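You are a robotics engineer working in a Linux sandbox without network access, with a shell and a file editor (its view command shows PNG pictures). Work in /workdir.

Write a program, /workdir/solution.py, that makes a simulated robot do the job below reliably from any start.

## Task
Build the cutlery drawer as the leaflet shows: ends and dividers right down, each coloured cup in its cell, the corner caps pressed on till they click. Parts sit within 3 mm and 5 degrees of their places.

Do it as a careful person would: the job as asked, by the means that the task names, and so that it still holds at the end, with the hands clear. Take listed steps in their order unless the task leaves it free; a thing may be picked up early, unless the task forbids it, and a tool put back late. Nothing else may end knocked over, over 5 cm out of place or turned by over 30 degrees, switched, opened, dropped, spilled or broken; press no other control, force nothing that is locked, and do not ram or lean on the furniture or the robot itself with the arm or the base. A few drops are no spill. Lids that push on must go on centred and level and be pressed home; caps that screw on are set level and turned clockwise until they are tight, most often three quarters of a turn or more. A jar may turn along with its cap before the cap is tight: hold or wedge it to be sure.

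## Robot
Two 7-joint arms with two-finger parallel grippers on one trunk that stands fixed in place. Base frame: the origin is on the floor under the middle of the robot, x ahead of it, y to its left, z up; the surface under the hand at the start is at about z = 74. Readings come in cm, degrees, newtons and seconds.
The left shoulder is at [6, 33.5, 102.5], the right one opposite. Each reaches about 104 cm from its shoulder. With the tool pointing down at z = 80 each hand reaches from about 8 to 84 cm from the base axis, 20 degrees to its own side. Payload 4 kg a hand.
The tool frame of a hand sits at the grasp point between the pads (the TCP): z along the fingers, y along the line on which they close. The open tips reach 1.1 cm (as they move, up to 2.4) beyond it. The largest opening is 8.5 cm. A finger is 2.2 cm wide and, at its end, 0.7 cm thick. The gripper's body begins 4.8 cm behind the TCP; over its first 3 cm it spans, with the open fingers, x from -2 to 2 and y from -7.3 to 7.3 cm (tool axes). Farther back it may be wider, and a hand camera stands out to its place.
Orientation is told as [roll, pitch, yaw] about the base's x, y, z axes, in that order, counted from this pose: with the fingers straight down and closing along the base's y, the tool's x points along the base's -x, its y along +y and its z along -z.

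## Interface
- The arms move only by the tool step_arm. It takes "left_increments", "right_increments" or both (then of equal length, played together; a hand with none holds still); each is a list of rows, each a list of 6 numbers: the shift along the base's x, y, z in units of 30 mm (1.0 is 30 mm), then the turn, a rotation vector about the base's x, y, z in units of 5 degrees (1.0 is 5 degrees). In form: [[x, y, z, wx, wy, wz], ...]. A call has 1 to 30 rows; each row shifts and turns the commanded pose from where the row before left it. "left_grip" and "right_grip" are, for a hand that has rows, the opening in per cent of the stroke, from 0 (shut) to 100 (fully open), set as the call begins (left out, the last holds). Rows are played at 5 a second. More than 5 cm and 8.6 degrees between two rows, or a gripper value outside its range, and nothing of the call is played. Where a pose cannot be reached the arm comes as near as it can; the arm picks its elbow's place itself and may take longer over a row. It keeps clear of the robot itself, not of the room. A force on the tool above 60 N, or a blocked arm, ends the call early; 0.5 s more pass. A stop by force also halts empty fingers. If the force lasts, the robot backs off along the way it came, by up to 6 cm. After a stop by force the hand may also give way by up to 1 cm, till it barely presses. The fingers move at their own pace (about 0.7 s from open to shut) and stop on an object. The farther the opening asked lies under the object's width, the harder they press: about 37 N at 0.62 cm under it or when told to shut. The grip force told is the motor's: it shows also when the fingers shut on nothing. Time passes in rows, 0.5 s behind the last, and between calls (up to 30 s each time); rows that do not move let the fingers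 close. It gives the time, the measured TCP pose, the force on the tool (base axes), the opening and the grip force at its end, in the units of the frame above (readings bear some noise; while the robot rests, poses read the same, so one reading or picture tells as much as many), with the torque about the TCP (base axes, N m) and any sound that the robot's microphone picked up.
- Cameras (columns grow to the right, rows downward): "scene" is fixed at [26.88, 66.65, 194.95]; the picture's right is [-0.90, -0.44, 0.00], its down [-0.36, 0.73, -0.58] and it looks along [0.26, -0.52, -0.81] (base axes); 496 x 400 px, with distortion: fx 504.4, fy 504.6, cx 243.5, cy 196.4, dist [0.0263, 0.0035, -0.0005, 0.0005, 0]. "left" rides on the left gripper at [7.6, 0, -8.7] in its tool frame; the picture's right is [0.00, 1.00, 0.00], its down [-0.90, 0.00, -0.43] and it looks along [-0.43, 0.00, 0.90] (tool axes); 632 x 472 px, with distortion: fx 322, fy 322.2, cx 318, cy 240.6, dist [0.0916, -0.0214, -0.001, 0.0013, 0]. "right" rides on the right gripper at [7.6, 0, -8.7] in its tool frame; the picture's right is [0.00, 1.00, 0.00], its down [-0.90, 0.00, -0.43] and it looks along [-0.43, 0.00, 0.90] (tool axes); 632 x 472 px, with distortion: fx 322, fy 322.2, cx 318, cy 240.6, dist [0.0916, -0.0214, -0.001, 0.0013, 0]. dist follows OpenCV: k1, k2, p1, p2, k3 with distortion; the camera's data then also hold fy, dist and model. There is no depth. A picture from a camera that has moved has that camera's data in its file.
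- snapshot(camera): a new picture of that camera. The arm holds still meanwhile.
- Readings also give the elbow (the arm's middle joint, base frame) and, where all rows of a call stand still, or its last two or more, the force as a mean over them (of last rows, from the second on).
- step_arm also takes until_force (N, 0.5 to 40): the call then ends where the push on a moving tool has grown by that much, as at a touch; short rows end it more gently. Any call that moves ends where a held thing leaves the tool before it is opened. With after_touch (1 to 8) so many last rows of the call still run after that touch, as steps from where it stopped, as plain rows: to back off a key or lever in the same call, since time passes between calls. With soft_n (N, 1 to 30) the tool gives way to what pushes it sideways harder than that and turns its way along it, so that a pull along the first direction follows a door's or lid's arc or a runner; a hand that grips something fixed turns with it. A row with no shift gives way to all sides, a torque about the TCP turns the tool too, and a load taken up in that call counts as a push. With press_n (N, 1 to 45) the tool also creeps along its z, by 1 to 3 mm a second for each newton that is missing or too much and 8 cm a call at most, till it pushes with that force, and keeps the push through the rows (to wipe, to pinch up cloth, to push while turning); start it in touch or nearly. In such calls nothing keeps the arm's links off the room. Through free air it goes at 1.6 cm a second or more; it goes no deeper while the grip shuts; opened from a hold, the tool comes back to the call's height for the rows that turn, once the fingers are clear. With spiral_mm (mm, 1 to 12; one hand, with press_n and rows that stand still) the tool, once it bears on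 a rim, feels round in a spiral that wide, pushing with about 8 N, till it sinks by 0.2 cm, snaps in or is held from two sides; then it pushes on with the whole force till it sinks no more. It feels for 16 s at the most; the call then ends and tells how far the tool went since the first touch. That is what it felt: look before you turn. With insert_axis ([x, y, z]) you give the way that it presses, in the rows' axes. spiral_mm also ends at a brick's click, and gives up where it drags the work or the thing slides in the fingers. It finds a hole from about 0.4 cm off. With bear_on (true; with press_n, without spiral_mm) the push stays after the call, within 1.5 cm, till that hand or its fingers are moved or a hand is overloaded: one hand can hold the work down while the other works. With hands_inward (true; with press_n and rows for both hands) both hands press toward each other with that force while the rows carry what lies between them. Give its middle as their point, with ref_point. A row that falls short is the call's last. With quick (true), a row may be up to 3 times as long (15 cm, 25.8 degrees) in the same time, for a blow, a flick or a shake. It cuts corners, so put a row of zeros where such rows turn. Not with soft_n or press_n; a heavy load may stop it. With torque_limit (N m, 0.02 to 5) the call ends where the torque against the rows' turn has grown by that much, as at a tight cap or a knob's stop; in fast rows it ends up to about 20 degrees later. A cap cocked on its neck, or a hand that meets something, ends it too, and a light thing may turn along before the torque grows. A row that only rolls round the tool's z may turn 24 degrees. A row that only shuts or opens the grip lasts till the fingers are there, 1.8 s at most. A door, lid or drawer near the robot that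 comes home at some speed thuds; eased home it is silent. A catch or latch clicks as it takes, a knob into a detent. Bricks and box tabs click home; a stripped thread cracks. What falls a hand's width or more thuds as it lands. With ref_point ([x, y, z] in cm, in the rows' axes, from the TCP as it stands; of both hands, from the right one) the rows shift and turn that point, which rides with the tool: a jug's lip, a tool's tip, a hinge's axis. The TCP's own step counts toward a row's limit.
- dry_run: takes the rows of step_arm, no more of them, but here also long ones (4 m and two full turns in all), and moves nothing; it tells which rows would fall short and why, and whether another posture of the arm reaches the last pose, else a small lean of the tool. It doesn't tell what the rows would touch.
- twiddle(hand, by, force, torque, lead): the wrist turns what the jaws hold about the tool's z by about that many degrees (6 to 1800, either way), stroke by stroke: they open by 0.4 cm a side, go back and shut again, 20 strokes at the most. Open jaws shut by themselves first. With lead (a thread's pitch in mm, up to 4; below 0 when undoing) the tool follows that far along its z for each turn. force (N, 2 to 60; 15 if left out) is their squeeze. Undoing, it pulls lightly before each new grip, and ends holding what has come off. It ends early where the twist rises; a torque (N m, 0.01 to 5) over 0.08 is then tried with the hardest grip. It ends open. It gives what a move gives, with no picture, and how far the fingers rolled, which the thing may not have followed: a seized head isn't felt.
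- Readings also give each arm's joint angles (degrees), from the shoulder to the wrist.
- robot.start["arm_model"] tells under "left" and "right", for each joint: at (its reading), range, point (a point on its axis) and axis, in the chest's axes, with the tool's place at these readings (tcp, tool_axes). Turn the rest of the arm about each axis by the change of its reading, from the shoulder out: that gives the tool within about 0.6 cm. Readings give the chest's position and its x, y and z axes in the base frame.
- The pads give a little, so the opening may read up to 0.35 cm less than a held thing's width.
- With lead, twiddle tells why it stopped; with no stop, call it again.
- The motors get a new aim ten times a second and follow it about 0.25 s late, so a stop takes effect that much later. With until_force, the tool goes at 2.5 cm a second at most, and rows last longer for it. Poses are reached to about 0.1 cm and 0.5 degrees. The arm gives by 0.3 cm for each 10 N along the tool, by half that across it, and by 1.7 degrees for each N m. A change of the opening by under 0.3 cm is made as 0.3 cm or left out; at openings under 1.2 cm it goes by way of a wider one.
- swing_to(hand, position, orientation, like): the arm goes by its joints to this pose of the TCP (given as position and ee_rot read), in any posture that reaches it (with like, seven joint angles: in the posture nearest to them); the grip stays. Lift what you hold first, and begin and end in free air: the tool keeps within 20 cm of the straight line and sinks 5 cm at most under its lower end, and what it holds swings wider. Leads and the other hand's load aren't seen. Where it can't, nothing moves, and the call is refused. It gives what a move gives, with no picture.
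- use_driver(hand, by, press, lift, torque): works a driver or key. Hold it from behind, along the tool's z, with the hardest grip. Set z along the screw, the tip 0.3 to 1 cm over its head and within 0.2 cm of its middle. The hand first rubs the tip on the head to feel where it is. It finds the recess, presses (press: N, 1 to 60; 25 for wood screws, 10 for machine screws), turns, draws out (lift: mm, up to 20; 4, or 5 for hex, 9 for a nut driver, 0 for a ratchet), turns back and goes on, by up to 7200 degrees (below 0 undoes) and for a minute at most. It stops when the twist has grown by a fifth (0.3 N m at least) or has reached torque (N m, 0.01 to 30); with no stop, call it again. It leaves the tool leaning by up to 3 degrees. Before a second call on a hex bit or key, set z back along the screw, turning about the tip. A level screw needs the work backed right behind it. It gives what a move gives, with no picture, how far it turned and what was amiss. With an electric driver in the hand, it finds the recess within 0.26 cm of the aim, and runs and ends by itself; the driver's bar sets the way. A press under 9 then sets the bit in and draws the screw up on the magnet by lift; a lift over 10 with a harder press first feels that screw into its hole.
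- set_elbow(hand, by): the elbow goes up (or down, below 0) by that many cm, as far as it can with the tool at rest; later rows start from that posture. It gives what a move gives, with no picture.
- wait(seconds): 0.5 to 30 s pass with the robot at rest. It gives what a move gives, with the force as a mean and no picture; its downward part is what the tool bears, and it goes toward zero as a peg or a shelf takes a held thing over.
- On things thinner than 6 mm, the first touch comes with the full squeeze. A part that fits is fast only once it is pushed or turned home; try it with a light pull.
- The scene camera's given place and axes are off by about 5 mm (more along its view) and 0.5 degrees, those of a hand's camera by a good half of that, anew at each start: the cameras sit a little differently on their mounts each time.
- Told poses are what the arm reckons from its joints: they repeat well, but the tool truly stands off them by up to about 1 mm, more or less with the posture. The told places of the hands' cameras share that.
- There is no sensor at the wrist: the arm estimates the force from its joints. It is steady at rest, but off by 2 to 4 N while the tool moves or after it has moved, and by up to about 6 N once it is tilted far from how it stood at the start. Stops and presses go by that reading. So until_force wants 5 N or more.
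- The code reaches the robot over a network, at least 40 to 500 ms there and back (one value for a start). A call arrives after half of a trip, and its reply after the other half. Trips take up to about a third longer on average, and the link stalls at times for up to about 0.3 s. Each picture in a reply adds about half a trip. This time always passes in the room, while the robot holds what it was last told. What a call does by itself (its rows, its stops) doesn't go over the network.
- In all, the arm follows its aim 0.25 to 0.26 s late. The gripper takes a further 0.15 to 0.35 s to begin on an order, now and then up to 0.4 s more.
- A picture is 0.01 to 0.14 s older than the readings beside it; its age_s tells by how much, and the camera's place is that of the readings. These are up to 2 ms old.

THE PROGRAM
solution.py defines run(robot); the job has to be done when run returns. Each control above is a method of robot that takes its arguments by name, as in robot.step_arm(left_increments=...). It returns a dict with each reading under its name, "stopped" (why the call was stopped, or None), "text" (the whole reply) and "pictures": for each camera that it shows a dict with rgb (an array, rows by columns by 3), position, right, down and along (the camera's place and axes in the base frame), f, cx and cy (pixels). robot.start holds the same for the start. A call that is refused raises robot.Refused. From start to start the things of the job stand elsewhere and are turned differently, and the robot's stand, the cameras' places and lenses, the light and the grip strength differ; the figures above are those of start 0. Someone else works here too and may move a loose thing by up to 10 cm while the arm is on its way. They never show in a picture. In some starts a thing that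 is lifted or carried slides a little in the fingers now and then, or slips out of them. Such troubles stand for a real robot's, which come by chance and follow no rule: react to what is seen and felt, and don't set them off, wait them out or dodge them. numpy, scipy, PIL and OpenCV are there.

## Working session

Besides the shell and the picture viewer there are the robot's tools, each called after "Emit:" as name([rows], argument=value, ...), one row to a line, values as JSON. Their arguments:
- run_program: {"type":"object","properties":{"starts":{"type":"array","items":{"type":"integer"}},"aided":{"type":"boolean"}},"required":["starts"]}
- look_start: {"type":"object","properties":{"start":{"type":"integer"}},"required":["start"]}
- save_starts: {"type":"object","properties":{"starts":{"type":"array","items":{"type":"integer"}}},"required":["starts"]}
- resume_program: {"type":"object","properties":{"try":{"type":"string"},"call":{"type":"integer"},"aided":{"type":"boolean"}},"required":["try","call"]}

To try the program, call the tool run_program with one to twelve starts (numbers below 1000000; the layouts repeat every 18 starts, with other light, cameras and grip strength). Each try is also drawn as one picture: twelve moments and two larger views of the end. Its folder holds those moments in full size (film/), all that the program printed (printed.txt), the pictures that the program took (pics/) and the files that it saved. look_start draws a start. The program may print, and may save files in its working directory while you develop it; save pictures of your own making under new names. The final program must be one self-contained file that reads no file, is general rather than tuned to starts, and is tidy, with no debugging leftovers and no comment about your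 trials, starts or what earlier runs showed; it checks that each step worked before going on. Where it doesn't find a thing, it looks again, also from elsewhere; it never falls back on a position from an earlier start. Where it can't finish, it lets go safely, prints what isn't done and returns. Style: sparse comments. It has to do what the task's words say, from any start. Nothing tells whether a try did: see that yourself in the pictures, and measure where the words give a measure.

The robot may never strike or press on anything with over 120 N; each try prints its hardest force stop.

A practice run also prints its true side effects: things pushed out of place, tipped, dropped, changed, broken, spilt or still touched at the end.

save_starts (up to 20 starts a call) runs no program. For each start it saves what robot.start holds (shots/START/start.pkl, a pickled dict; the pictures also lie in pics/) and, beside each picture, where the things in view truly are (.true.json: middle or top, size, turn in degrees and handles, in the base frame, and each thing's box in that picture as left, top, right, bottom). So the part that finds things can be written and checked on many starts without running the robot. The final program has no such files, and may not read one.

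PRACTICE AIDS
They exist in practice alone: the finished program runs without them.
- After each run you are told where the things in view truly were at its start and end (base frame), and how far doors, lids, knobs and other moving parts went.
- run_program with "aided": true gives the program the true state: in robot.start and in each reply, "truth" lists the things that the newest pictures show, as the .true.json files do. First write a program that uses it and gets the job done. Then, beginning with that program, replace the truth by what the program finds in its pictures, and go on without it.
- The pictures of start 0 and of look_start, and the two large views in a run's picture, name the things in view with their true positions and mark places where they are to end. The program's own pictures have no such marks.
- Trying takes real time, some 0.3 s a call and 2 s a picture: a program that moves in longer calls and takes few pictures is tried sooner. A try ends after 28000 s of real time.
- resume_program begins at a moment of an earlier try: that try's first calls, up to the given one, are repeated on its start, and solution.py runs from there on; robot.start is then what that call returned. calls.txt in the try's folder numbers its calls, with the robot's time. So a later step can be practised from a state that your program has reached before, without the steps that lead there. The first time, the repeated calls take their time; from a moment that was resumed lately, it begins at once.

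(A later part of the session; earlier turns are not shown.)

```bash
cd /workdir/dev; cat src/f_plan.py; sed -n 1,150p ../runs/061_start140/log.txt | cut -c1-170 | sed -n 38,130p
```

```text
# ---------------------------------------------------------------- planning

# an edge to grip: a point on it, the way out, the line on which the fingers close, and what is tried there
Edge = collections.namedtuple("Edge", "point out closing width depths alongs leans")
Grasp = collections.namedtuple("Grasp", "cost T width depth seats swings", defaults=[False, False])
Move = collections.namedtuple("Move", "cost arm grasp start end goal onward", defaults=[None] * 6)
SPREAD, NEAR = (0, 6.4, -6.4), (0, 3.2, -3.2)


def plate_edges(normal, thickness, height, alongs):
    return ([Edge(Z * height, Z, normal, thickness, (3.4,), alongs, 45), Edge(Z * 0, -Z, normal, thickness, (3.4,), SPREAD, 18)]
            + [Edge((out * thickness + Z * height) / 2, out, Z, height, (thickness - 0.07, thickness - 0.22), SPREAD, 18)
               for out in (normal, -normal)])


HANDLE = Edge((-6.1, 0, 5.0), -X, Z, 0.8, (2.0,), (0,), 18)
# the first edge of each part is the one by which it is set in
EDGES = {"back": plate_edges(X, 1.2, 6.7, SPREAD), "cross": plate_edges(Y, 0.6, 5.5, SPREAD),
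         "long": plate_edges(Y, 0.6, 5.5, (0, 2, -3, -6.4, 8.7, -10)),
         "front": [Edge((-2.3, 0, 9.2), Z, X, 1.6, (2.25,), NEAR, 45), Edge((-1.25, 0, 0), -Z, X, 3.7, (3.0,), NEAR, 18),
                   Edge((0.6, 0, 3.35), X, Z, 6.7, (1.6,), NEAR, 18), HANDLE],
         "cup": [Edge(Z * 6.6, Z, Y, 5.6, (1.8,), (0,), 45)], "cap": [Edge(Z * 1.3, Z, Y, 2.1, (1.1, 0.75), (0,), 36)]}
# parts that can be gripped from all round: the width, and how far the fingertips go past the middle
ROUND = {"cup": (5.5, (0.6,)), "cap": (2.1, (0.7, 0.38, 0.0))}
CAP_ROLLS = (0, 9, -9, 18, -18, 27, -27)
CUP_DROP, LET_GO, SLACKS = 2.2, 0.9, (2.2, 1.5, 0.8)
REGRIP, HANDOVER = 3.0, 9.0
AIR = np.array([pose(spot, R) for R in Rotation.random(700, 0).as_matrix()
                for spot in itertools.product((44, 54), (-12, 0, 12), (90, 99))])


def alike(thing, T):
    """The poses in which a thing looks the same."""
    count = {"cross": 2, "cup": 4, "cap": 36}.get(thing.kind, 1)
    return [T @ turn(z=360 * i / count) for i in range(count)]


@functools.lru_cache(None)
def grasps(kind):
    """Tool poses in a part's axes, leaning about the line on which the fingers close."""
    found = []
    for rank, e in enumerate(EDGES[kind]):
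        frame = pose(e.point, np.stack([np.cross(e.closing, e.out), e.closing, e.out], 1))
        twists = (0,) if kind in ROUND else (0, 180)
        for twist, along, depth, lean in itertools.product(twists, e.alongs, e.depths, range(-e.leans, e.leans + 1, 9)):
            slope = np.radians(lean)
            tip = shift(along - 0.5 * depth * np.tan(slope), 0, 1.1 * abs(np.sin(slope)) - depth)
            T = frame @ tip @ pose(R=rot(Y * lean) @ rot(Z * twist) @ DOWN) @ shift(z=-tip_reach(e.width))
            cost = (lean / (12 if rank else 25)) ** 2 + 0.4 * abs(along) + e.depths[0] - depth
            found.append(Grasp(cost, T, e.width, depth, rank == 0, e is HANDLE))
    if kind in ROUND:
        shape, (width, pasts) = SHAPES[kind], ROUND[kind]
        for angle, past in itertools.product(range(0, 360, 15), pasts):
            T = pose(shape.middle, rot(Y * angle) @ DOWN) @ shift(z=past - tip_reach(width))
            found.append(Grasp(1 + 2 * (pasts[0] - past), T, width, shape.hi.max() / 2 + past + 1))
    return found


def release_poses(thing, seat):
    """Where the fingers may let a part go for it to end on its seat, with a cost for each."""
    if thing.kind == "cap":
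        return [((roll / 9) ** 2, raised(T, 0.1 + 0.017 * abs(roll)) @ turn(x=roll))
                for T in alike(thing, seat) for roll in CAP_ROLLS]
    return [(0, raised(T, CUP_DROP * (thing.kind == "cup"))) for T in alike(thing, seat)]


def backed_off(tool, distance):
    """The tool drawn back off a thing: as nearly upward as its fingers allow."""
    return pose(unit(Z - tool[:3, 1] * tool[2, 1]) * distance) @ tool


def misgiving(tools, mishaps):
    """The cost of trying again near where it has gone wrong before."""
    return sum(3 * np.exp(-(((tools - T)[..., :3, :] / (0.6, 0.6, 0.6, 3)) ** 2).sum((-1, -2))) for T in mishaps)


def effort(arm, tools, mishaps):
    """The cost of working at these poses."""
    awkward = (strain(arm.hand, tools) + strain(arm.hand, raised(tools, 8))) / 2
    return awkward + 4 * tools[..., 2, 1] ** 2 + misgiving(tools, mishaps)


def above_table(tools, width):
    boxes = hand_shape(round(width, 1)).boxes
    up = tools[..., 2, :3]
    return tools[..., 2, 3] - TABLE + (up @ boxes.mean(2).T - np.abs(up) @ np.ptp(boxes, axis=2).T / 2).min(-1)


def fits_in(tool, widths, obstacles, margin=0.1):
    """Whether the hand has room at these openings and distances off the pose."""
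    return all(clearance(apply(backed_off(tool, off), hand_shape(round(min(width, OPEN), 1)).skin), obstacles, 0.8)
               >= margin + off / 12 for width, off in widths)


def opening(tool, grasp, obstacles):
    """The widest opening with which the fingers get round a thing, or None."""
    for width in np.minimum(np.add(grasp.width, SLACKS), OPEN):
        if fits_in(tool, ((grasp.width, 0), (width, 0), (width, 3)), obstacles) and above_table(tool, width) > 0:
            return width
    return None


def blind(tool, obstacles):
    """Whether something hides the place of a grip from the hand's camera as it comes near."""
    spot, eye = apply(tool, [Z * 1.2]), apply(backed_off(tool, 3), MOUNT[:3, 3])
    return any(t.shape.hides(apply(inv(t.T), spot), apply(inv(t.T), eye), 0.0)[0] for t in obstacles)


def can_let_go(tool, grasp, obstacles):
    return fits_in(tool, ((grasp.width + LET_GO, 0.25), (grasp.width, 0), (grasp.width + LET_GO, 3)), obstacles)


def free_places(thing, table, obstacles):
    """Poses on the known part of the table that a part may be put down in, with a cost for each."""
    spots = np.argwhere(table[::4, ::4]) * 4.0 - 100
    room = cv2.distanceTransform((terrain(obstacles) < TABLE + 0.2).astype(np.uint8), cv2.DIST_L2, 3)
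    places = []
    lying = round(tilt_of(thing.T) / 90) * 90
    for roll in {0, 90 * bool(lying), lying} if thing.kind in ROUND else {0}:
        yaws = range(0, 360, 20) if roll == 90 or thing.kind not in ROUND else (0, 30, 60)[:3 if thing.kind == "cup" else 1]
        for spot, rest in itertools.product(spots, [turn(z=yaw) @ resting(thing, roll) for yaw in yaws]):
            T = shift(*spot) @ rest
            under = cells(apply(T, thing.shape.skin[::7]))
            free = room[under].min()
            if free > (3.5 if thing.kind in ROUND else 2.2) and table[under].mean() > 0.9:
                places.append((max(0, 6 - free) / 2 + norm(gap(T, thing.T)[:2]) / 40, T))
    return places


class Planner:
    """Finds the first move of the cheapest chain of grips that gets a part to one of its goals."""

    def __init__(self, arms, thing):
        self.thing, self.holder = thing, next((arm for arm in arms if arm.load is thing), None)
        self.obstacles = [t for t in arms[0].things if t is not thing and not t.lost]
        self.grips = [(arm, grasp) for arm in arms for grasp in grasps(thing.kind)]
        if self.holder:
            self.takes = [(np.inf, None)] * len(self.grips) + [(0, thing.T)]
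            self.grips.append((self.holder, self.holder.grasp._replace(cost=0, T=self.holder.hold)))
        else:
            self.takes = [self.easiest(*grip, [(0, T) for T in alike(thing, thing.T)], True) for grip in self.grips]
        self.fees = np.array([grasp.cost for _, grasp in self.grips])
        self.first = self.fees + [cost for cost, _ in self.takes]
        self.meetings, self.air_costs = {}, {}

    def costs(self, arm, grasp, poses, taking):
        tools = poses @ grasp.T
        height = above_table(tools, grasp.width)
        clear = height > (0.02 if taking or self.thing.kind != "cap" else -0.9)
        return np.where(clear, effort(arm, tools, self.thing.mishaps) + 30 * np.maximum(0, -0.3 - height), np.inf)

    def easiest(self, arm, grasp, places, taking):
        """The cheapest of the places at which the arm can take the part that way, or let it go."""
        costs = self.costs(arm, grasp, np.array([T for _, T in places]), taking) + [cost for cost, _ in places]
        best = (np.inf, None)
        for i in np.argsort(costs):
            if costs[i] >= best[0]:
                break
            tool = places[i][1] @ grasp.T
            width = opening(tool, grasp, self.obstacles) if taking else can_let_go(tool, grasp, self.obstacles)
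            cost = costs[i]
            if taking and width:
                cost += 2 * max(0, min(OPEN, grasp.width + 1.5) - width) + 3 * blind(tool, self.obstacles)
            if width and cost < best[0]:
                best = (cost, places[i][1])
        return best

    def move(self, g, cost, end, goal, onward=None):
        return Move(cost, *self.grips[g], self.takes[g][1], end, goal, onward)

    def put_away(self, table):
        cost, T = self.easiest(*self.grips[-1], free_places(self.thing, table, self.obstacles) or [(np.inf, np.eye(4))], False)
        return self.move(-1, cost, "table", T)

    def meeting(self, give, take):
        """Where in the air one grip can pass the part to the other, and the cost."""
        (giver, old), (taker, new) = self.grips[give], self.grips[take]
        hand = Thing("hand", "pads", old.T)
        hand.shape = hand_shape(round(min(old.width + 1.5, OPEN), 1))
        skin = hand_shape(round(new.width + SLACKS[0], 1)).skin
        if clearance(np.vstack([apply(new.T @ shift(z=-off), skin) for off in (0, 4)]), [hand], 1) < 0.9:
            return np.inf, None
        costs = self.aloft(give) + self.aloft(take)
        for i in np.argsort(costs)[:20]:
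            tools = AIR[i] @ old.T, AIR[i] @ new.T
            points = np.r_[apply(AIR[i], self.thing.shape.skin), apply(tools[0], hand.shape.skin), apply(tools[1], skin)]
            ours, theirs = balls(giver.hand, tools[0]), balls(taker.hand, tools[1] @ shift(z=-10))
            if (costs[i] < np.inf and min(clearance(points, self.obstacles), points[:, 2].min() - TABLE) > 2.5
                    and ball_gap(ours, theirs) > 0.5 and ball_gap(ours[7:], balls(taker.hand, tools[1])[7:]) > 4
                    and strain(taker.hand, tools[1] @ shift(z=-10)) < np.inf):
                return HANDOVER + costs[i], AIR[i]
        return np.inf, None

    def aloft(self, g):
        """What it costs to hold the part with that grip at each of the poses in the air."""
        if g not in self.air_costs:
            arm, grasp = self.grips[g]
            tools = AIR @ grasp.T
            slant, bend = 1 + tools[:, 2, 2], posture(arm.hand, tools)[1]
            costs = strain(arm.hand, tools) + 3 * slant ** 2 + np.maximum(0, bend / 7 - 12) ** 2 + (AIR[:, 2, 3] - TABLE) / 25
            steady = (slant < 0.8) & (tools[:, 0, 2] < 0.55) & (np.abs(tools[:, 2, 1]) < (0.2 if grasp.swings else 1))
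            self.air_costs[g] = np.where(steady, costs + misgiving(tools, self.thing.mishaps), np.inf)
        return self.air_costs[g]

    def plan(self, goals, table):
        puts = [self.easiest(arm, grasp, goals, False) if grasp.seats else (np.inf, None) for arm, grasp in self.grips]
        last = np.array([cost for cost, _ in puts])
        g = np.argmin(self.first + last)
        direct = self.move(g, self.first[g] + last[g], "seat", puts[g][1])
        places = direct.cost > 6 and self.first.min() + last.min() < np.inf and free_places(self.thing, table, self.obstacles)
        if not places:
            return direct
        poses = np.array([alike(self.thing, T)[::3 if self.thing.kind == "cap" else 1] for _, T in places])
        lay, lift = (np.array([self.costs(*grip, poses, taking) for grip in self.grips]) for taking in (False, True))
        tolls = np.array([cost for cost, _ in places]) + REGRIP + 2 * (self.thing.kind in ("cross", "long"))
        passes = self.passes()
        for _ in range(400):
            to_go, laying, lifting = last, lay.min(2), lift.min(2)
            for _ in range(3):
                onward = lifting + (self.fees + to_go)[:, None]
                by_table = laying + onward.min(0) + tolls
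                to_go = np.minimum(last, by_table.min(1))
            by_air = passes + self.fees + to_go
            g = np.argmin(self.first + np.minimum(to_go, by_air.min(1)))
            total, take = self.first[g] + min(to_go[g], by_air[g].min()), np.argmin(by_air[g])
            if total >= direct.cost:
                break
            move, sound = None, True
            if by_air[g, take] < to_go[g]:
                if (g, take) not in self.meetings:
                    passes[g, take], self.meetings[g, take] = self.meeting(g, take)
                    continue
                move, g = self.move(g, total, "air", self.meetings[g, take], self.grips[take][1]), take
            for _ in range(3):
                if sound and to_go[g] < last[g]:
                    s = np.argmin(by_table[g])
                    h = np.argmin(onward[:, s])
                    a, b = np.argmin(lay[g, s]), np.argmin(lift[h, s])
                    move = move or self.move(g, total, "table", poses[s, a])
                    if not can_let_go(poses[s, a] @ self.grips[g][1].T, self.grips[g][1], self.obstacles):
                        lay[g, s, a], sound = np.inf, False
                    if not opening(poses[s, b] @ self.grips[h][1].T, self.grips[h][1], self.obstacles):
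                        lift[h, s, b], sound = np.inf, False
                    tolls[s] += not sound
                    g = h
            if sound and move:
                return move
        return direct

    def passes(self):
        """The least that passing the part from each grip to each other one may cost."""
        passes = np.full((len(self.grips),) * 2, np.inf)
        for give, take in itertools.product(np.flatnonzero(self.first < np.inf), range(len(self.grips) - bool(self.holder))):
            (giver, old), (taker, new) = self.grips[give], self.grips[take]
            useful = self.thing.kind not in ROUND and giver is not taker and new.seats and not old.seats
            if useful and norm(gap(old.T, new.T)[:3]) > 5:
                passes[give, take] = HANDOVER + (self.aloft(give) + self.aloft(take)).min()
        return passes
   seen 25 shell [68.06  0.28 74.  ] 96.7 0.96
   inspect back 0.97 0.0 0.04 [ 0.01 -0.04 -0.   -0.38 -0.04 -0.02]
== 1 the front clock 160.4 cpu 98 mem 228 261
 plan the front 9.37 left table 1.6 [68. 40. 74.]
   seen 26 front [76.12 26.98 73.97] -87.42 0.97
   seen 27 front [76.14 26.94 73.96] -87.47 0.94
   round [-0.02  0.1   0.05  0.01 -0.2   0.01]
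   gripped 1.61 1.6
   in hand 0.73 [-0.08 -0.03 -0.09 -0.07  0.43  0.02] [-0.07 -0.1  -0.01 -0.13  0.08  0.03] [68.07  0.26 74.  ]
   down [ 0.08  0.06 -0.16  0.11  0.07 -0.14]
 plan the front 4.35 left seat 1.6 [ 70.24 -18.21  74.8 ]
   seen 30 front [68.03 40.14 73.99] 39.75 0.95
   seen 31 front [68.05 40.12 73.98] 39.65 0.96
   round [-0.05  0.07 -0.01  0.13 -0.15 -0.17]
   gripped 1.61 1.6
   seen 33 shell [68.09  0.31 73.97] 96.78 0.94
   groped 0.27
   in hand 0.27 [  4.99   0.75   1.28  12.13  -9.3  -23.36] [-0.01  0.   -0.02  0.01  0.01  0.  ] [68.13  0.32 73.98]
!! the front is not to be seen in the fingers
== 2 the front clock 280.6 cpu 112 mem 228 261
 plan the front 4.13 left seat 1.6 [ 70.33 -18.15  74.78]
   seen 35 shell [68.07  0.28 73.99] 96.76 0.94
   groped 0.19
   in hand 0.19 [  2.32  -0.8    0.55  -6.58   1.8  -17.71] [-0.01 -0.02 -0.02 -0.02 -0.   -0.  ] [68.11  0.25 74.01]
!! the front is not to be seen in the fingers
== 3 the front clock 297.2 cpu 122 mem 228 261
 plan the front 7.17 left seat 1.6 [ 70.31 -18.22  74.79]
   seen 37 shell [68.04  0.28 73.99] 96.79 0.94
   groped 0.36
   in hand 0.36 [  0.11  -0.76   1.49 -14.28  22.54 -21.05] [-0.01  0.01 -0.03 -0.02  0.01  0.  ] [68.09  0.3  74.02]
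   at 13.98 7.05 4.74 [ -0.13   0.83 -10.51  14.41 -22.42  20.71]
!! the place of the front is out of reach
== 4 the front clock 312.5 cpu 131 mem 228 261
    left 320.4 stopped in row 14 (left hand): force  [ 0.9 -0.4 -2.3] 1.61
    elbow off right 367.6 [ 31.4  -17.31 132.1 ] [ 25.25 -35.44 139.87] [ 33.7  44.4  77.   84.6 -65.6  84.7 -89.9] [ 62.82 -30.04 100.3 ]
   search 42 5 front 0.94 [ 77.15 -27.14  76.98] -88.07 126.77
 plan the front 19.94 left air 3.7 [54. 12. 99.]
   seen 43 front [ 76.89 -25.04  81.88] -88.01 0.91
   seen 44 front [ 76.88 -25.06  81.87] -87.97 0.91
   round [-0.1   0.04 -0.04 -0.06  0.13 -0.34]
   gripped 3.63 3.7
    travel miss left [-0.11  0.31 -1.37 -0.11  0.25 -0.96] 195.7 (array(40.22), np.float64(75.89075843935339), np.float64(194.1733010139098))
   in hand 0.65 [-0.   -0.21  0.13 -0.61 -0.44 -0.13] [-0.09 -0.11  0.07  0.03 -0.02 -0.03] [68.15  0.25 74.  ]
   round [-0.1  -0.    0.   -0.05 -0.08  0.05]
   gripped 1.61 1.6
 plan the front 0.0 right seat 1.6 [ 70.34 -18.22  74.8 ]
   seen 48 shell [69.33 -1.23 74.08] 95.14 0.36
   in hand 0.76 [  1.67   0.22  -0.27   1.51 -10.8   -0.47] [-0.01 -0.01 -0.01 -0.   -0.01 -0.02] [69.36 -1.2  74.14]
   at 10.58 7.03 2.03 [-0.85 -1.83 -8.81 -2.02 10.45 -0.68]
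   seen 50 shell [68.88 -2.5  74.03] 96.81 0.37
   in hand 0.92 [ 0.07 -0.04 -0.09 -0.3  -0.66  0.39] [ 0.01 -0.03 -0.08 -0.01 -0.   -0.02] [68.87 -2.48 74.05]
   at 7.56 7.28 1.19 [-0.23 -1.09 -7.42  0.44  0.91  0.5 ]
   seen 52 shell [67.86 -2.74 74.02] 99.2 0.48
   in hand 0.91 [ 0.03 -0.    0.   -0.07 -0.04 -0.06] [ 0.03 -0.01 -0.05  0.03 -0.06 -0.06] [67.68 -2.92 74.  ]
   at 7.56 7.52 0.82 [-0.31 -0.33 -7.54  0.1  -0.11  2.72]
   seen 54 shell [67.47 -2.85 74.11] 100.7 0.94
   in hand 0.82 [-0.01  0.01  0.03  0.14 -0.01 -0.01] [ 0.08  0.06  0.07  0.14 -0.08 -0.16] [67.47 -3.01 74.08]
   at 7.5 7.4 0.37 [ 0.21 -0.03 -7.45 -0.06  0.3   1.46]
   seen 56 shell [67.4  -3.14 74.01] 101.02 0.92
   in hand 0.96 [-0.03 -0.02 -0.01 -0.16  0.09  0.04] [ 0.03 -0.   -0.01  0.06 -0.01 -0.06] [67.39 -3.17 73.99]
   at 7.69 7.57 0.09 [ 0.02 -0.04 -7.63  0.55 -0.26  0.28]
   in hand 0.98 [ 0.27 -0.08 -0.03 -0.54 -2.04  0.04] [ 0.04  0.   -0.03  0.03 -0.01 -0.04] [67.46 -3.2  73.97]
   at 6.06 5.45 0.16 [-0.12  0.05 -5.75  0.45  1.93 -0.16]
   seen 60 shell [67.45 -3.16 74.01] 101.18 0.92
   in hand 0.97 [ 0.02 -0.03 -0.02 -0.23 -0.18  0.07] [ 0.04 -0.03 -0.01  0.04 -0.02 -0.07] [67.45 -3.2  73.99]
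   at 6.97 6.88 0.14 [-0.11 -0.06 -6.92 -0.13  0.26 -0.21]
   seen 62 shell [67.46 -3.15 74.01] 101.2 0.91
   in hand 0.96 [ 0.   -0.   -0.   -0.01  0.02  0.02] [ 0.03 -0.   -0.03  0.06 -0.01 -0.06] [67.43 -3.15 73.97]
   at 7.59 7.52 0.13 [-0.08  0.05 -7.56 -0.01  0.2   0.3 ]
   in hand 0.97 [-0.    0.    0.01 -0.01  0.01 -0.05] [ 0.02 -0.01 -0.01  0.04 -0.01 -0.07] [67.42 -3.18 73.99]
   at 5.82 5.75 0.09 [ 0.02  0.07 -5.79  0.35 -0.15 -0.12]
   in hand 0.98 [-0.01 -0.01 -0.02 -0.09  0.05 -0.01] [ 0.02  0.01 -0.02 -0.02 -0.01 -0.01] [67.4  -3.15 73.99]
   at 2.44 2.41 0.04 [ 0.01  0.03 -2.43 -0.08 -0.08 -0.02]
   in hand 0.97 [-0.09 -0.02 -0.   -0.12  0.69 -0.  ] [-0.01  0.01  0.   -0.   -0.02 -0.03] [67.38 -3.12 73.99]
   at 0.38 0.13 0.1 [ 0.03  0.09 -0.25  0.12 -0.75 -0.04]
   in hand 0.98 [-0.17 -0.01  0.03 -0.03  1.21 -0.05] [ 0.    0.02  0.01 -0.   -0.03 -0.04] [67.39 -3.11 74.  ]
   at 0.39 0.12 0.09 [ 0.02  0.08 -0.25  0.08 -0.78 -0.01]
   in hand 0.97 [-0.08 -0.02  0.01 -0.17  0.6  -0.07] [ 0.02  0.04  0.02  0.02 -0.03 -0.03] [67.31 -3.05 74.01]
   at 0.38 0.11 0.1 [ 0.03  0.09 -0.24  0.2  -0.79  0.04]
   in hand 0.97 [-0.12 -0.02  0.   -0.12  0.82  0.09] [ 0.01  0.01  0.    0.01 -0.03 -0.04] [67.29 -3.05 73.99]
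   at 0.38 0.11 0.11 [ 0.03  0.1  -0.24  0.24 -0.76  0.02]
   in hand 0.97 [-0.03 -0.07 -0.03 -0.53  0.32 -0.19] [ 0.02  0.03  0.01  0.   -0.03 -0.05] [67.21 -3.06 73.99]
   at 0.6 0.34 0.15 [ 0.07 -0.1  -0.47  0.46 -0.71 -0.15]
   in hand 0.98 [-0.13  0.01  0.    0.05  0.95  0.1 ] [ 0.02  0.01  0.02 -0.02 -0.03 -0.03] [67.22 -3.09 74.01]
   at 0.39 0.14 0.14 [ 0.07 -0.12 -0.26 -0.02 -0.77 -0.01]
   in hand 0.98 [-0.07 -0.01 -0.02 -0.08  0.46  0.04] [ 0.02  0.04  0.02 -0.01 -0.01 -0.04] [67.14 -3.06 74.01]
   at 0.84 0.6 0.06 [ 0.02  0.05 -0.72 -0.1  -0.74  0.03]
   in hand 0.97 [-0.13 -0.02 -0.   -0.17  1.05  0.09] [ 0.03  0.01  0.02 -0.   -0.03 -0.05] [67.13 -3.03 74.02]
   at 0.37 0.1 0.13 [ 0.03  0.12 -0.23  0.42 -0.73  0.02]
   in hand 0.98 [-0.16 -0.05  0.02 -0.35  1.3  -0.17] [ 0.04  0.04  0.02  0.02 -0.04 -0.04] [67.15 -3.   74.01]
   at 0.37 0.11 0.12 [ 0.03  0.11 -0.24  0.37 -0.72  0.01]
   in hand 0.98 [-0.06 -0.03 -0.01 -0.23  0.36  0.09] [ 0.04  0.02  0.02  0.02 -0.03 -0.02] [67.09 -3.   74.  ]
   at 0.37 0.1 0.11 [ 0.04  0.11 -0.23  0.28 -0.75 -0.  ]
```

```bash
cd /workdir/dev; cat src/d_find.py
```

```text
# ---------------------------------------------------------------- finding things

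# log(R/G), log(B/G) and log brightness against the table's: the range of each
PAINTS = {"shell": ((-0.2, -0.1), (0.16, 0.28), (0.0, 1.0)), "leaflet": ((-0.2, -0.08), (0.14, 0.34), (0.45, 1.5)),
          "front": ((-0.32, -0.1), (-0.03, 0.14), (-1.0, 0.7)), "back": ((-0.07, 0.03), (-0.12, 0.1), (-0.6, 0.9)),
          "cross": ((0.09, 0.33), (-0.3, 0.03), (-1.5, 0.1)), "long": ((0.09, 0.33), (-0.3, 0.03), (-1.5, 0.1)),
          "cap": ((-0.24, -0.06), (0.14, 0.4), (-1.5, 0.0)), "red": ((0.38, 1.2), (-0.1, 0.3), (-1.6, 0.3)),
          "yellow": ((0.0, 0.2), (-1.6, -0.35), (-1.2, 0.5)), "teal": ((-1.4, -0.42), (0.1, 0.35), (-1.6, 0.3))}
HALF_TURN = turn(z=180)
ONE_WAY = ("shell", "front", "back", "long")
ENOUGH = {"shell": 0.42, "cap": 0.62, "long": 0.58, "cross": 0.58, "back": 0.6}
CELL = 0.4
CUPS = ("teal", "yellow", "red")


def likeness(tones, paint):
    low, high = np.array(PAINTS[paint], np.float32).T
    outside = np.maximum(np.maximum(low - tones, tones - high), 0) / np.float32([0.045, 0.06, 0.2])
    return np.exp(-(outside ** 2).sum(-1))


def painted(view, paint, points):
    tones, inside = view.tones(points)
    return likeness(tones - view.camera.table_tone.astype(np.float32), paint), inside


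def learn_table(views):
    spots = np.stack(np.meshgrid(np.arange(42, 85, 1.5), np.arange(-50, 45, 1.5), TABLE), -1).reshape(-1, 3)
    for camera in {view.camera for view in views}:
        samples = [view.tones(spots) for view in views if view.camera is camera]
        camera.table_tone = np.median(np.vstack([tones[inside] for tones, inside in samples]), 0)


def resting(thing, roll, support=0.0, rise=0.0):
    """The thing rolled about its length and laid on something that high, one end higher by `rise`."""
    pitch = np.degrees(np.arcsin(rise / (thing.shape.hi - thing.shape.lo).max()))
    T = turn(x=pitch) @ turn(y=roll) if thing.kind in ("back", "front") else turn(y=pitch) @ turn(x=roll)
    low = apply(T, np.r_[thing.shape.skin, thing.shape.points])[:, 2].min()
    return shift(z=TABLE + support - low) @ T


def tumbles(thing, high):
    """The ways in which a thing may lie after a fall; if `high`, also on top of the shell."""
    rolls = {"front": (0, 90, -58, -127, 20, -20, 55, -90, 180), "cup": (0, 90, 180), "cap": (0, 90, 180)}
    supports = [0, FLOOR] + [1.8] * (high or thing.kind not in ROUND) + [RIM - 0.7] * high
    rests = [resting(thing, roll, support) for roll in rolls.get(thing.kind, range(0, 180, 30)) for support in supports]
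    if thing.kind not in ROUND:
        rests += [resting(thing, roll, 0.4, rise) for roll in (0, 90) for rise in (7, -7, 12, -12)]
    return rests


def covers(known, paint, level):
    """The corners of the boxes that hide a level from above, or that could be taken for a thing of that paint."""
    found = []
    for thing in known:
        hollow = thing.kind in ("shell", "front", "long stand", "short stand")
        for box in thing.shape.boxes if hollow else [np.c_[thing.shape.lo, thing.shape.hi]]:
            corners = apply(thing.T, list(itertools.product(*box)))
            if PAINTS.get(thing.paint) == PAINTS[paint]:
                found.append(corners)
            elif corners[:, 2].max() > level + hollow * 0.6 - 0.3:
                found.append(np.maximum(corners, (-np.inf, -np.inf, level)))
    return np.reshape(found, (-1, 8, 3))


def cast(views, paint, grid, known):
    """The edges and the colour that the views agree on in a level grid, less those of the known things."""
    total, weight = np.zeros(grid.shape, np.float32), np.zeros(grid.shape[:2], np.float32)
    boxes = covers(known, paint, grid[0, 0, 2])
    for view in views:
        free = np.ones(view.clear.shape, np.float32)
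        for corners in apply(inv(view.eye), boxes):
            if corners[:, 2].min() > 5:
                cv2.fillConvexPoly(free, cv2.convexHull(np.int32(view.pixels(corners))), 0)
        values, inside = view.sample(np.dstack([view.logs, cv2.erode(free, np.ones((3, 3)))]), grid)
        inside = cv2.erode(inside * values[..., 3], np.ones((3, 3)))
        total[..., :2] += edge_field(values[..., :3].copy(), 0.04) * inside[..., None]
        total[::2, ::2, 2] += painted(view, paint, grid[::2, ::2])[0] * inside[::2, ::2] * 4
        weight += inside
    return cv2.GaussianBlur(total / (np.maximum(weight, 1.5) + 0.5)[..., None], (0, 0), 1.1)[::2, ::2].copy()


def from_above(thing, rest):
    """The edges, their directions and the coloured spots that show from above."""
    shape, eye = thing.shape, apply(inv(rest), Z * 1000)
    seen = (np.abs(shape.dirs @ rest[2, :3]) < 0.7) & ((shape.normals @ rest[2, :3]).max(1) > 0.4) & (shape.weights > 0.35)
    seen &= ~shape.hides(shape.points, eye, -0.03)
    spots = DABS[thing.kind][~shape.hides(DABS[thing.kind], eye, -0.03)]
    spots = spots[~SOLIDS[thing.kind].hides(spots + rest[2, :3] * 0.05, eye, 0.01)]
    return apply(rest, shape.points[seen]), shape.dirs[seen] @ rest[:3, :3].T, apply(rest, spots)


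def proposals(views, thing, rests, known, area, count):
    """The poses, level like one of the rests, whose outline and colour the views agree on best."""
    xs, ys = np.arange(*area[0], CELL / 2), np.arange(*area[1], CELL / 2)
    fields, found = {}, []
    for rest in rests:
        points, dirs, spots = from_above(thing, rest)
        centre = apply(rest, thing.shape.middle) * (1, 1, 0)
        radius = np.linalg.norm((np.r_[points, spots] - centre)[:, :2], axis=1).max()
        half, top = int(radius / CELL) + 2, round(np.r_[points, spots][:, 2].max() * 4) / 4
        best, best_yaw = np.full((len(ys[::2]), len(xs[::2])), -9.0, np.float32), np.zeros((len(ys[::2]), len(xs[::2])))
        for yaw in np.arange(0, 360 if thing.kind == "front" and tilt_of(rest) else 180, min(45, np.degrees(0.7 / radius))):
            R = rot(Z * yaw)
            twice = 2 * np.arctan2(*(dirs @ R.T)[:, 1::-1].T)
            score = np.zeros_like(best)
            layers = ((points, np.cos(twice)), (points, np.sin(twice)), (spots, np.full(len(spots), 0.4)))
            for layer, (at, values) in enumerate(layers):
                levels = top - np.round((top - at[:, 2]) / 1.5) * 1.5
                cells = np.round((at - centre) @ R.T / CELL + half).astype(int)[:, 1::-1]
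                for level in np.unique(levels):
                    if level not in fields:
                        fields[level] = cast(views, thing.paint, np.stack(np.meshgrid(xs, ys, level), -1)[:, :, 0], known)
                    kernel = np.zeros((2 * half + 1,) * 2, np.float32)
                    np.add.at(kernel, tuple(cells[levels == level].T), values[levels == level] / len(at))
                    score += cv2.filter2D(fields[level][..., layer], -1, kernel, borderType=cv2.BORDER_CONSTANT)
            best_yaw[score > best], best = yaw, np.maximum(score, best)
        peaks = np.argwhere(best == cv2.dilate(best, np.ones((7, 7))))
        found += [(best[i, j], standing(xs[2 * j], ys[2 * i], best_yaw[i, j], 0) @ shift(*-centre) @ rest)
                  for i, j in peaks[np.argsort(-best[tuple(peaks.T)])[:count]]]
    found.sort(key=lambda f: -f[0])
    if DEBUG: print("   peaks", thing.name, np.array([f[0] for f in found[:count]]))  # dbg
    return [T for _, T in found[:count]]


def showing(view, thing, scene):
    """The spots of a thing whose colour a view can check."""
    spots = apply(thing.T, DABS[thing.kind]) if thing.kind in DABS and not thing.riders else np.zeros((0, 3))
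    return spots[view.visible(spots, scene, thing)]


def feel_around(views, thing, scene, frame, steps, cell=0.2):
    """Takes that of the steps, in the frame's axes, by which the thing meets the most edges and its colour."""
    motions = np.tile(np.eye(4), (len(steps), 1, 1))
    motions[:, :3, :3], motions[:, :3, 3] = Rotation.from_rotvec(steps[:, 3:], degrees=True).as_matrix(), steps[:, :3]
    motions = frame @ motions @ inv(frame)
    scene = [thing] + [t for t in scene if t is not thing]

    def spread(points):
        return points @ motions[:, :3, :3].transpose(0, 2, 1) + motions[:, None, :3, 3]

    corners = apply(thing.T, thing.shape.corners)
    score = -0.01 * ((spread(corners) - corners) ** 2).sum(2).mean(1) / cell ** 2
    for view in views:
        points, dirs, weights = outlines(view, thing, scene)
        spots = showing(view, thing, scene)
        if len(points):
            groups = [np.flatnonzero(np.abs(dirs @ thing.T[:3, :3]).argmax(1) == axis) for axis in range(3)]
            some = np.concatenate([group[::len(group) // 45 + 1] for group in groups])
            points, dirs, weights = points[some], dirs[some], weights[some]
            along = view.project(points + 0.01 * dirs)[0] - view.project(points)[0]
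            twice = 2 * np.arctan2(along[:, 1], along[:, 0])
            blur = 0.45 * cell * np.median(view.scale(points))
            field, inside = view.sample(cv2.GaussianBlur(view.edges, (0, 0), blur) * np.hypot(blur, 0.7), spread(points))
            score = score + ((field[..., 0] * np.cos(twice) + field[..., 1] * np.sin(twice)) * inside) @ weights
        if len(spots):
            score = score + 0.3 * weights.sum() * painted(view, thing.paint, spread(spots[::len(spots) // 30 + 1]))[0].mean(1)
    thing.T = motions[score.argmax()] @ thing.T


def steps_within(thing, spans):
    """A grid of shifts and turns."""
    steps = np.repeat((0.2, np.degrees(0.26 / np.linalg.norm(thing.shape.corners[:, :2], axis=1).max())), 3)
    return np.array(list(itertools.product(*(np.arange(-int(s / d), int(s / d) + 1) * d for s, d in zip(spans, steps)))))


def grope(views, thing, scene, cells=(0.8, 0.8, 0.55, 0.4, 0.4, 0.28, 0.2)):
    """Homes in on a thing that may lie anyhow, by ever smaller steps in all six ways."""
    half = (thing.shape.hi - thing.shape.lo) / 2
    spread = np.r_[1, 1, 1, np.degrees(1 / np.sqrt((half ** 2).sum() - half ** 2))]
    random = np.random.default_rng(0)
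    for cell in np.array(cells) * min(1, half.max() / 2):
        steps = random.normal(size=(500, 6)) * (random.random((500, 6)) < 0.6) * spread * cell * 1.5
        feel_around(views, thing, scene, thing.T @ pose(thing.shape.middle), steps, max(cell, 0.15))
    with thing.loosened(ANYHOW):
        fit(views, [thing], scene, (5, 4, 3, 2), steady=True)


def follow_knocks(views, things, spot):
    """Finds anew the things near a spot where something fell; those that are gone count as lost."""
    for thing in things:
        if thing.kind == "leaflet" or thing.seat is not None or clearance(spot, [thing], 9) >= 9:
            continue
        if sum(len(outline(view, thing, things)[0]) for view in views) < len(thing.shape.points) / 2:
            continue
        (votes, mark), before = evidence(views, thing, things), thing.T
        if thing.kind not in EDGES:
            track(views, thing, things)
        elif mark < 0.75:
            grope(views, thing, things, (0.55, 0.4, 0.28, 0.2))
        better, mark_now = evidence(views, thing, things)
        if better < votes + 10:
            thing.T = before
        thing.lost = bool(thing.kind in EDGES and max(mark, mark_now) < 0.45)


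def evidence(views, thing, scene, hue=0.25):
    """Edge points met less edge points missed, and a mark of up to one in which the colour has a share."""
    scene = [thing] + [t for t in scene if t is not thing]
    met, expected, colours = 0.0, 0.0, []
    for view in views:
        points, dirs, weights = outlines(view, thing, scene)
        if len(points):
            slack = 0.85 + 0.05 * view.scale(points)
            _, offset, strength, _ = edge_terms(view, points, dirs, slack + 1)
            met += (weights * np.clip((strength - 6) / 8, 0, 1) * (np.abs(offset) < slack)).sum()
            expected += weights.sum()
        spots = showing(view, thing, scene)
        colours += list(painted(view, thing.paint, spots)[0]) if len(spots) else []
    return 2 * met - expected, met / (expected + 2) * (1 - hue * max(0, 1 - np.mean(colours or [1.0]) / 0.55))


def borrowed(views, thing, known):
    """The votes that known things nearby would lose by being hidden behind the thing."""
    near = [t for t in known if t.seat is None and clearance(apply(thing.T, thing.shape.skin), [t], 10) < 10]
    return sum(evidence(views, t, known)[0] - evidence(views, t, known + [thing])[0] for t in near)


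def put_back(things, poses, views, errors):
    for thing, T in zip(things, poses):
        thing.T = T
    for view, error in zip(views, errors):
        view.error = error


def best_fit(views, free, scene, steady=False, wide=(3, 2, 2)):
    """Fits narrowly, lest a shadow draw the edges off, and widely; keeps the better and gives its votes."""
    poses, errors, tried = [t.T for t in free], [view.error for view in views], []
    for reaches in ((2, 2, 2), wide):
        put_back(free, poses, views, errors)
        fit(views, free, scene, reaches, steady=steady)
        tried.append((sum(evidence(views, t, scene)[0] for t in free), [t.T for t in free], [view.error for view in views]))
    votes, poses, errors = max(tried, key=lambda t: t[0])
    put_back(free, poses, views, errors)
    return votes


def track(views, thing, scene, frame=None, spans=None, also=(), steady=True):
    """Fits a thing from where it was, from the best poses nearby and from those in `also`; gives its mark."""
    if frame is None:
        size = np.abs(thing.shape.corners - thing.shape.middle).max(0)[:2]
        frame = standing(*apply(thing.T, thing.shape.middle)[:2], yaw_of(thing.T))
        spans = (*np.clip(size / 10, 0.8, 1.6), 0, 0, 0, 0 if thing.kind == "cap" else 35 / size.max())
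    starts = [(thing.T, None), (thing.T, views)] + [(thing.T, views[:1])] * (not steady) + [(T, views) for T in also]
    errors, tried = [view.error for view in views], []
    for T, searched in starts:
        put_back([thing], [T], views, errors)
        if searched:
            feel_around(searched, thing, scene, frame, steps_within(thing, spans))
        votes = best_fit(views, [thing], scene, steady, (4, 3, 2) if steady else (5, 4, 3, 2))
        tried.append((votes - (3 + 0.03 * abs(votes)) * bool(searched), thing.T, [view.error for view in views]))
    _, T, errors = max(tried, key=lambda t: t[0])
    put_back([thing], [T], views, errors)
    return evidence(views, thing, scene)[1]


def flips(thing):
    """The poses in which a thing has much the same outline, turned round and turned over."""
    centre = pose((-2.3, 0, 4.6) if thing.kind == "front" else thing.shape.middle)
    turns = (X * 90, X * -90, Y * 90, Y * -90, X * 180) if thing.kind == "cup" else (Z * 180, X * 180, Y * 180)
    return [thing.T @ centre @ turn(*vec) @ inv(centre) for vec in turns]


def gaping(views, thing, scene):
    """From -1 to 2: whether it is dark where the thing's opening should be."""
    rim, within = (apply(thing.T, points) for points in MOUTHS[thing.kind])
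    outward = (within[0] - apply(thing.T, thing.shape.middle)) @ thing.T[:3, 2] * thing.T[:3, 2]
    seeing = [v for v in views if len(v.visible(within, scene)) > 5
              and (v.eye[:3, 3] - within[0]) @ outward > 0.3 * norm(outward) * norm(v.eye[:3, 3] - within[0])]
    shades = [np.median(v.tones(rim)[0][:, 2]) - np.percentile(v.tones(within)[0][:, 2], 20) for v in seeing]
    if DEBUG: print("      shades", np.array(shades))  # dbg
    return np.clip(np.mean(shades or [0.15]) / 0.15 - 1, -1, 2)


def turned_over(views, thing, scene):
    """Turns a cup or cap end for end if its opening shows at the other end; tells whether it did."""
    poses = thing.T, flips(thing)[-1]
    here, there = [gaping(views, thing, scene) for thing.T in poses]
    thing.T = poses[int(there > here + 0.7)]
    return thing.T is poses[1]


def cap_rests(thing):
    """The ways in which a cap may lie where it is: upright, upside down or on its side."""
    centre = apply(thing.T, thing.shape.middle)
    support = max(0.0, centre[2] - TABLE - 0.85)
    rests = [resting(thing, roll, support * (support > 0.45)) for roll in (0, 180, 90)]
    rests += [turn(z=yaw) @ rests[2] for yaw in range(30, 360, 30)]
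    return [shift(*(centre - apply(T, thing.shape.middle))[:2]) @ T for T in rests]


def bedded(thing, known):
    """The pose flat on the table or the shell's floor that a thing is very near to, if any."""
    R, centre = thing.T[:3, :3], apply(thing.T, thing.shape.middle)
    axis = np.abs(R[2]).argmax()
    level = rot(np.degrees(np.cross(R[:, axis] * np.sign(R[2, axis]), Z)))
    T = pose(centre, level @ R) @ shift(*-thing.shape.middle)
    floored = clearance(np.r_[centre[:2], TABLE + FLOOR / 2][None], [t for t in known if t.kind == "shell"]) < 0
    height = apply(T, thing.shape.skin)[:, 2].min() - TABLE - FLOOR * floored
    return raised(T, -height) if abs(R[2, axis]) > 0.997 and -0.7 < height < 0.35 else None


def find(views, thing, rests, known, area, count=8, fallen=False):
    """Puts the thing where the views show it best; gives its mark, or zero if that is not good enough."""
    tried, enough = [(0.0, 0.0, thing.T)], ENOUGH.get(thing.kind, 0.5)

    def judge(favour=0.0):
        points = apply(thing.T, thing.shape.skin)
        room = min(clearance(points, known, 1), points[:, 2].min() - TABLE)
        votes, mark = evidence(views, thing, known, 1.0)
        mark *= (room < 0.6) * (np.clip((room + 1.1) / 0.7, 0, 1) if fallen else room > -0.25)
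        if fallen and mark > 0.4:
            mark *= np.clip(1.1 - 0.6 * borrowed(views, thing, known) / max(votes, 20), 0, 1)
            if DEBUG: print("        borrowed", round(borrowed(views, thing, known)), round(votes))  # dbg
        favour += 0.15 * gaping(views, thing, known) if fallen and thing.kind in MOUTHS else 0
        tried.append((mark * (1 + favour), mark, thing.T))
        if DEBUG: print("     ", apply(thing.T, thing.shape.middle), np.round([yaw_of(thing.T), tilt_of(thing.T), mark, room, tried[-1][0]], 2))  # dbg
        return mark

    def seeing():
        return sorted(views, key=lambda v: -len(outline(v, thing, known)[0]))[:6]

    starts = proposals(views, thing, rests, known, area, count)
    if fallen and thing.T is not None and thing.T[2, 3] < TABLE + 1.2:
        starts.insert(0, thing.T)
    for thing.T in starts:
        if fallen:
            grope(seeing(), thing, known)
        else:
            track(seeing(), thing, known, also=flips(thing)[:1] * (thing.kind in ONE_WAY))
        if judge() > (0.85 if fallen else enough + 0.1):
            break
    _, mark, thing.T = max(tried, key=lambda t: t[0])
    if fallen and mark:
        best_views = seeing()
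        del tried[1:]
        if thing.kind == "cap":
            for thing.T in cap_rests(thing):
                with thing.loosened((1, 1, 0.1, 0.05, 0.05, 20)):
                    track(best_views, thing, known, pose(apply(thing.T, thing.shape.middle)), (0.4, 0.4, 0, 0, 0, 15))
                judge()
        else:
            for thing.T, cells in itertools.product([thing.T] + flips(thing), ((), (0.55, 0.4, 0.28, 0.2))):
                grope(best_views, thing, known, cells)
                if judge() > 0.4 and (flat := bedded(thing, known)) is not None:
                    thing.T = flat
                    best_fit(best_views, [thing], known, True)
                    judge(0.1)
        _, mark, thing.T = max(tried, key=lambda t: t[0])
    thing.score = mark  # dbg
    thing.lost = bool(mark < enough)
    return mark * (not thing.lost)


def find_stand(views, stand, dividers, known):
    """A stand has its two slots under its dividers."""
    poses = [standing(*apply(d.T, Y * side)[:2], yaw_of(d.T)) for d in dividers for side in (2.25, -2.25)]
    votes = [evidence(views, stand, known)[0] + 200 * sum(norm(T[:3, 3] - stand.T[:3, 3]) < 1.5 for T in poses)
             for stand.T in poses]
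    stand.T = poses[int(np.argmax(votes))]


def find_leaflet(views, leaflet, shell):
    """Lays the sheet's outline round the white that leans behind the shell."""
    whites = []
    for view in views:
        white = likeness(view.logs @ TO_TONES - view.camera.table_tone.astype(np.float32), "leaflet")
        white = (cv2.morphologyEx(white, cv2.MORPH_CLOSE, np.ones((5, 5))) - 0.4) * (view.clear > 9)
        hull = cv2.convexHull(view.project(apply(shell.T, shell.shape.corners))[0].astype(np.int32))
        whites.append(cv2.resize(cv2.fillConvexPoly(white, hull, 0), None, fx=0.5, fy=0.5, interpolation=cv2.INTER_AREA))
    corners = leaflet.shape.corners[[0, 4, 5, 1, 0]]
    border = np.vstack([np.linspace(a, b, 20) for a, b in zip(corners, corners[1:])])

    def cost(p):
        leaflet.T, total = standing(*p, TABLE + 0.7) @ turn(x=-29.5), (p[2] + 90) ** 2
        for view, white in zip(views, whites):
            local = apply(inv(view.eye), apply(leaflet.T, border))
            local[:, 2] = np.maximum(local[:, 2], np.abs(local[:, :2]).max(1) / 1.5)
            polygon = np.round(view.pixels(local) * 8).astype(np.int32)
            total -= (cv2.fillPoly(np.zeros(white.shape, np.uint8), [polygon], 255, cv2.LINE_AA, 4) * white).sum() / 255
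        return total

    best = np.r_[shell.T[:2, 3] + (18, 0), -90]
    for size in (1, 0.5, 0.25):
        simplex = np.r_[[best], best + np.diag([4, 5, 6]) * size]
        best = minimize(cost, best, method="Nelder-Mead", options=dict(initial_simplex=simplex, xatol=0.05, fatol=2)).x
    cost(best)
    with leaflet.loosened((1, 1, 0.2, 1, 0.2, 3), leaflet.T[:3, :3]):
        track(views, leaflet, [shell], standing(*best), (0.6, 3, 0, 0, 0, 7))


def read_plan(views, leaflet, scene):
    """The cups' colours in the leaflet's view from above, from its top cell down; none unless they show clearly."""
    middles = np.array([(15 + x, 0, 4.55 + z) for x, z in itertools.product(np.arange(-3, 3.1, 0.2), repeat=2)])
    votes = dict.fromkeys(itertools.permutations(CUPS), 0.0)
    for view in views:
        cells = [apply(leaflet.T, middles + Z * up) for up in (1.65, 0, -1.65)]
        clear = functools.reduce(np.intersect1d, [view.visible(cell, scene, leaflet) for cell in cells])
        for order in votes if len(clear) else ():
            votes[order] += np.min([painted(view, paint, cell[clear])[0] for paint, cell in zip(order, cells)], 0).sum()
    second, best = sorted(votes, key=votes.get)[-2:]
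    dbg("plan", best, votes[best], votes[second])  # dbg
    return best if votes[best] > 3 * votes[second] + 3 else None
```

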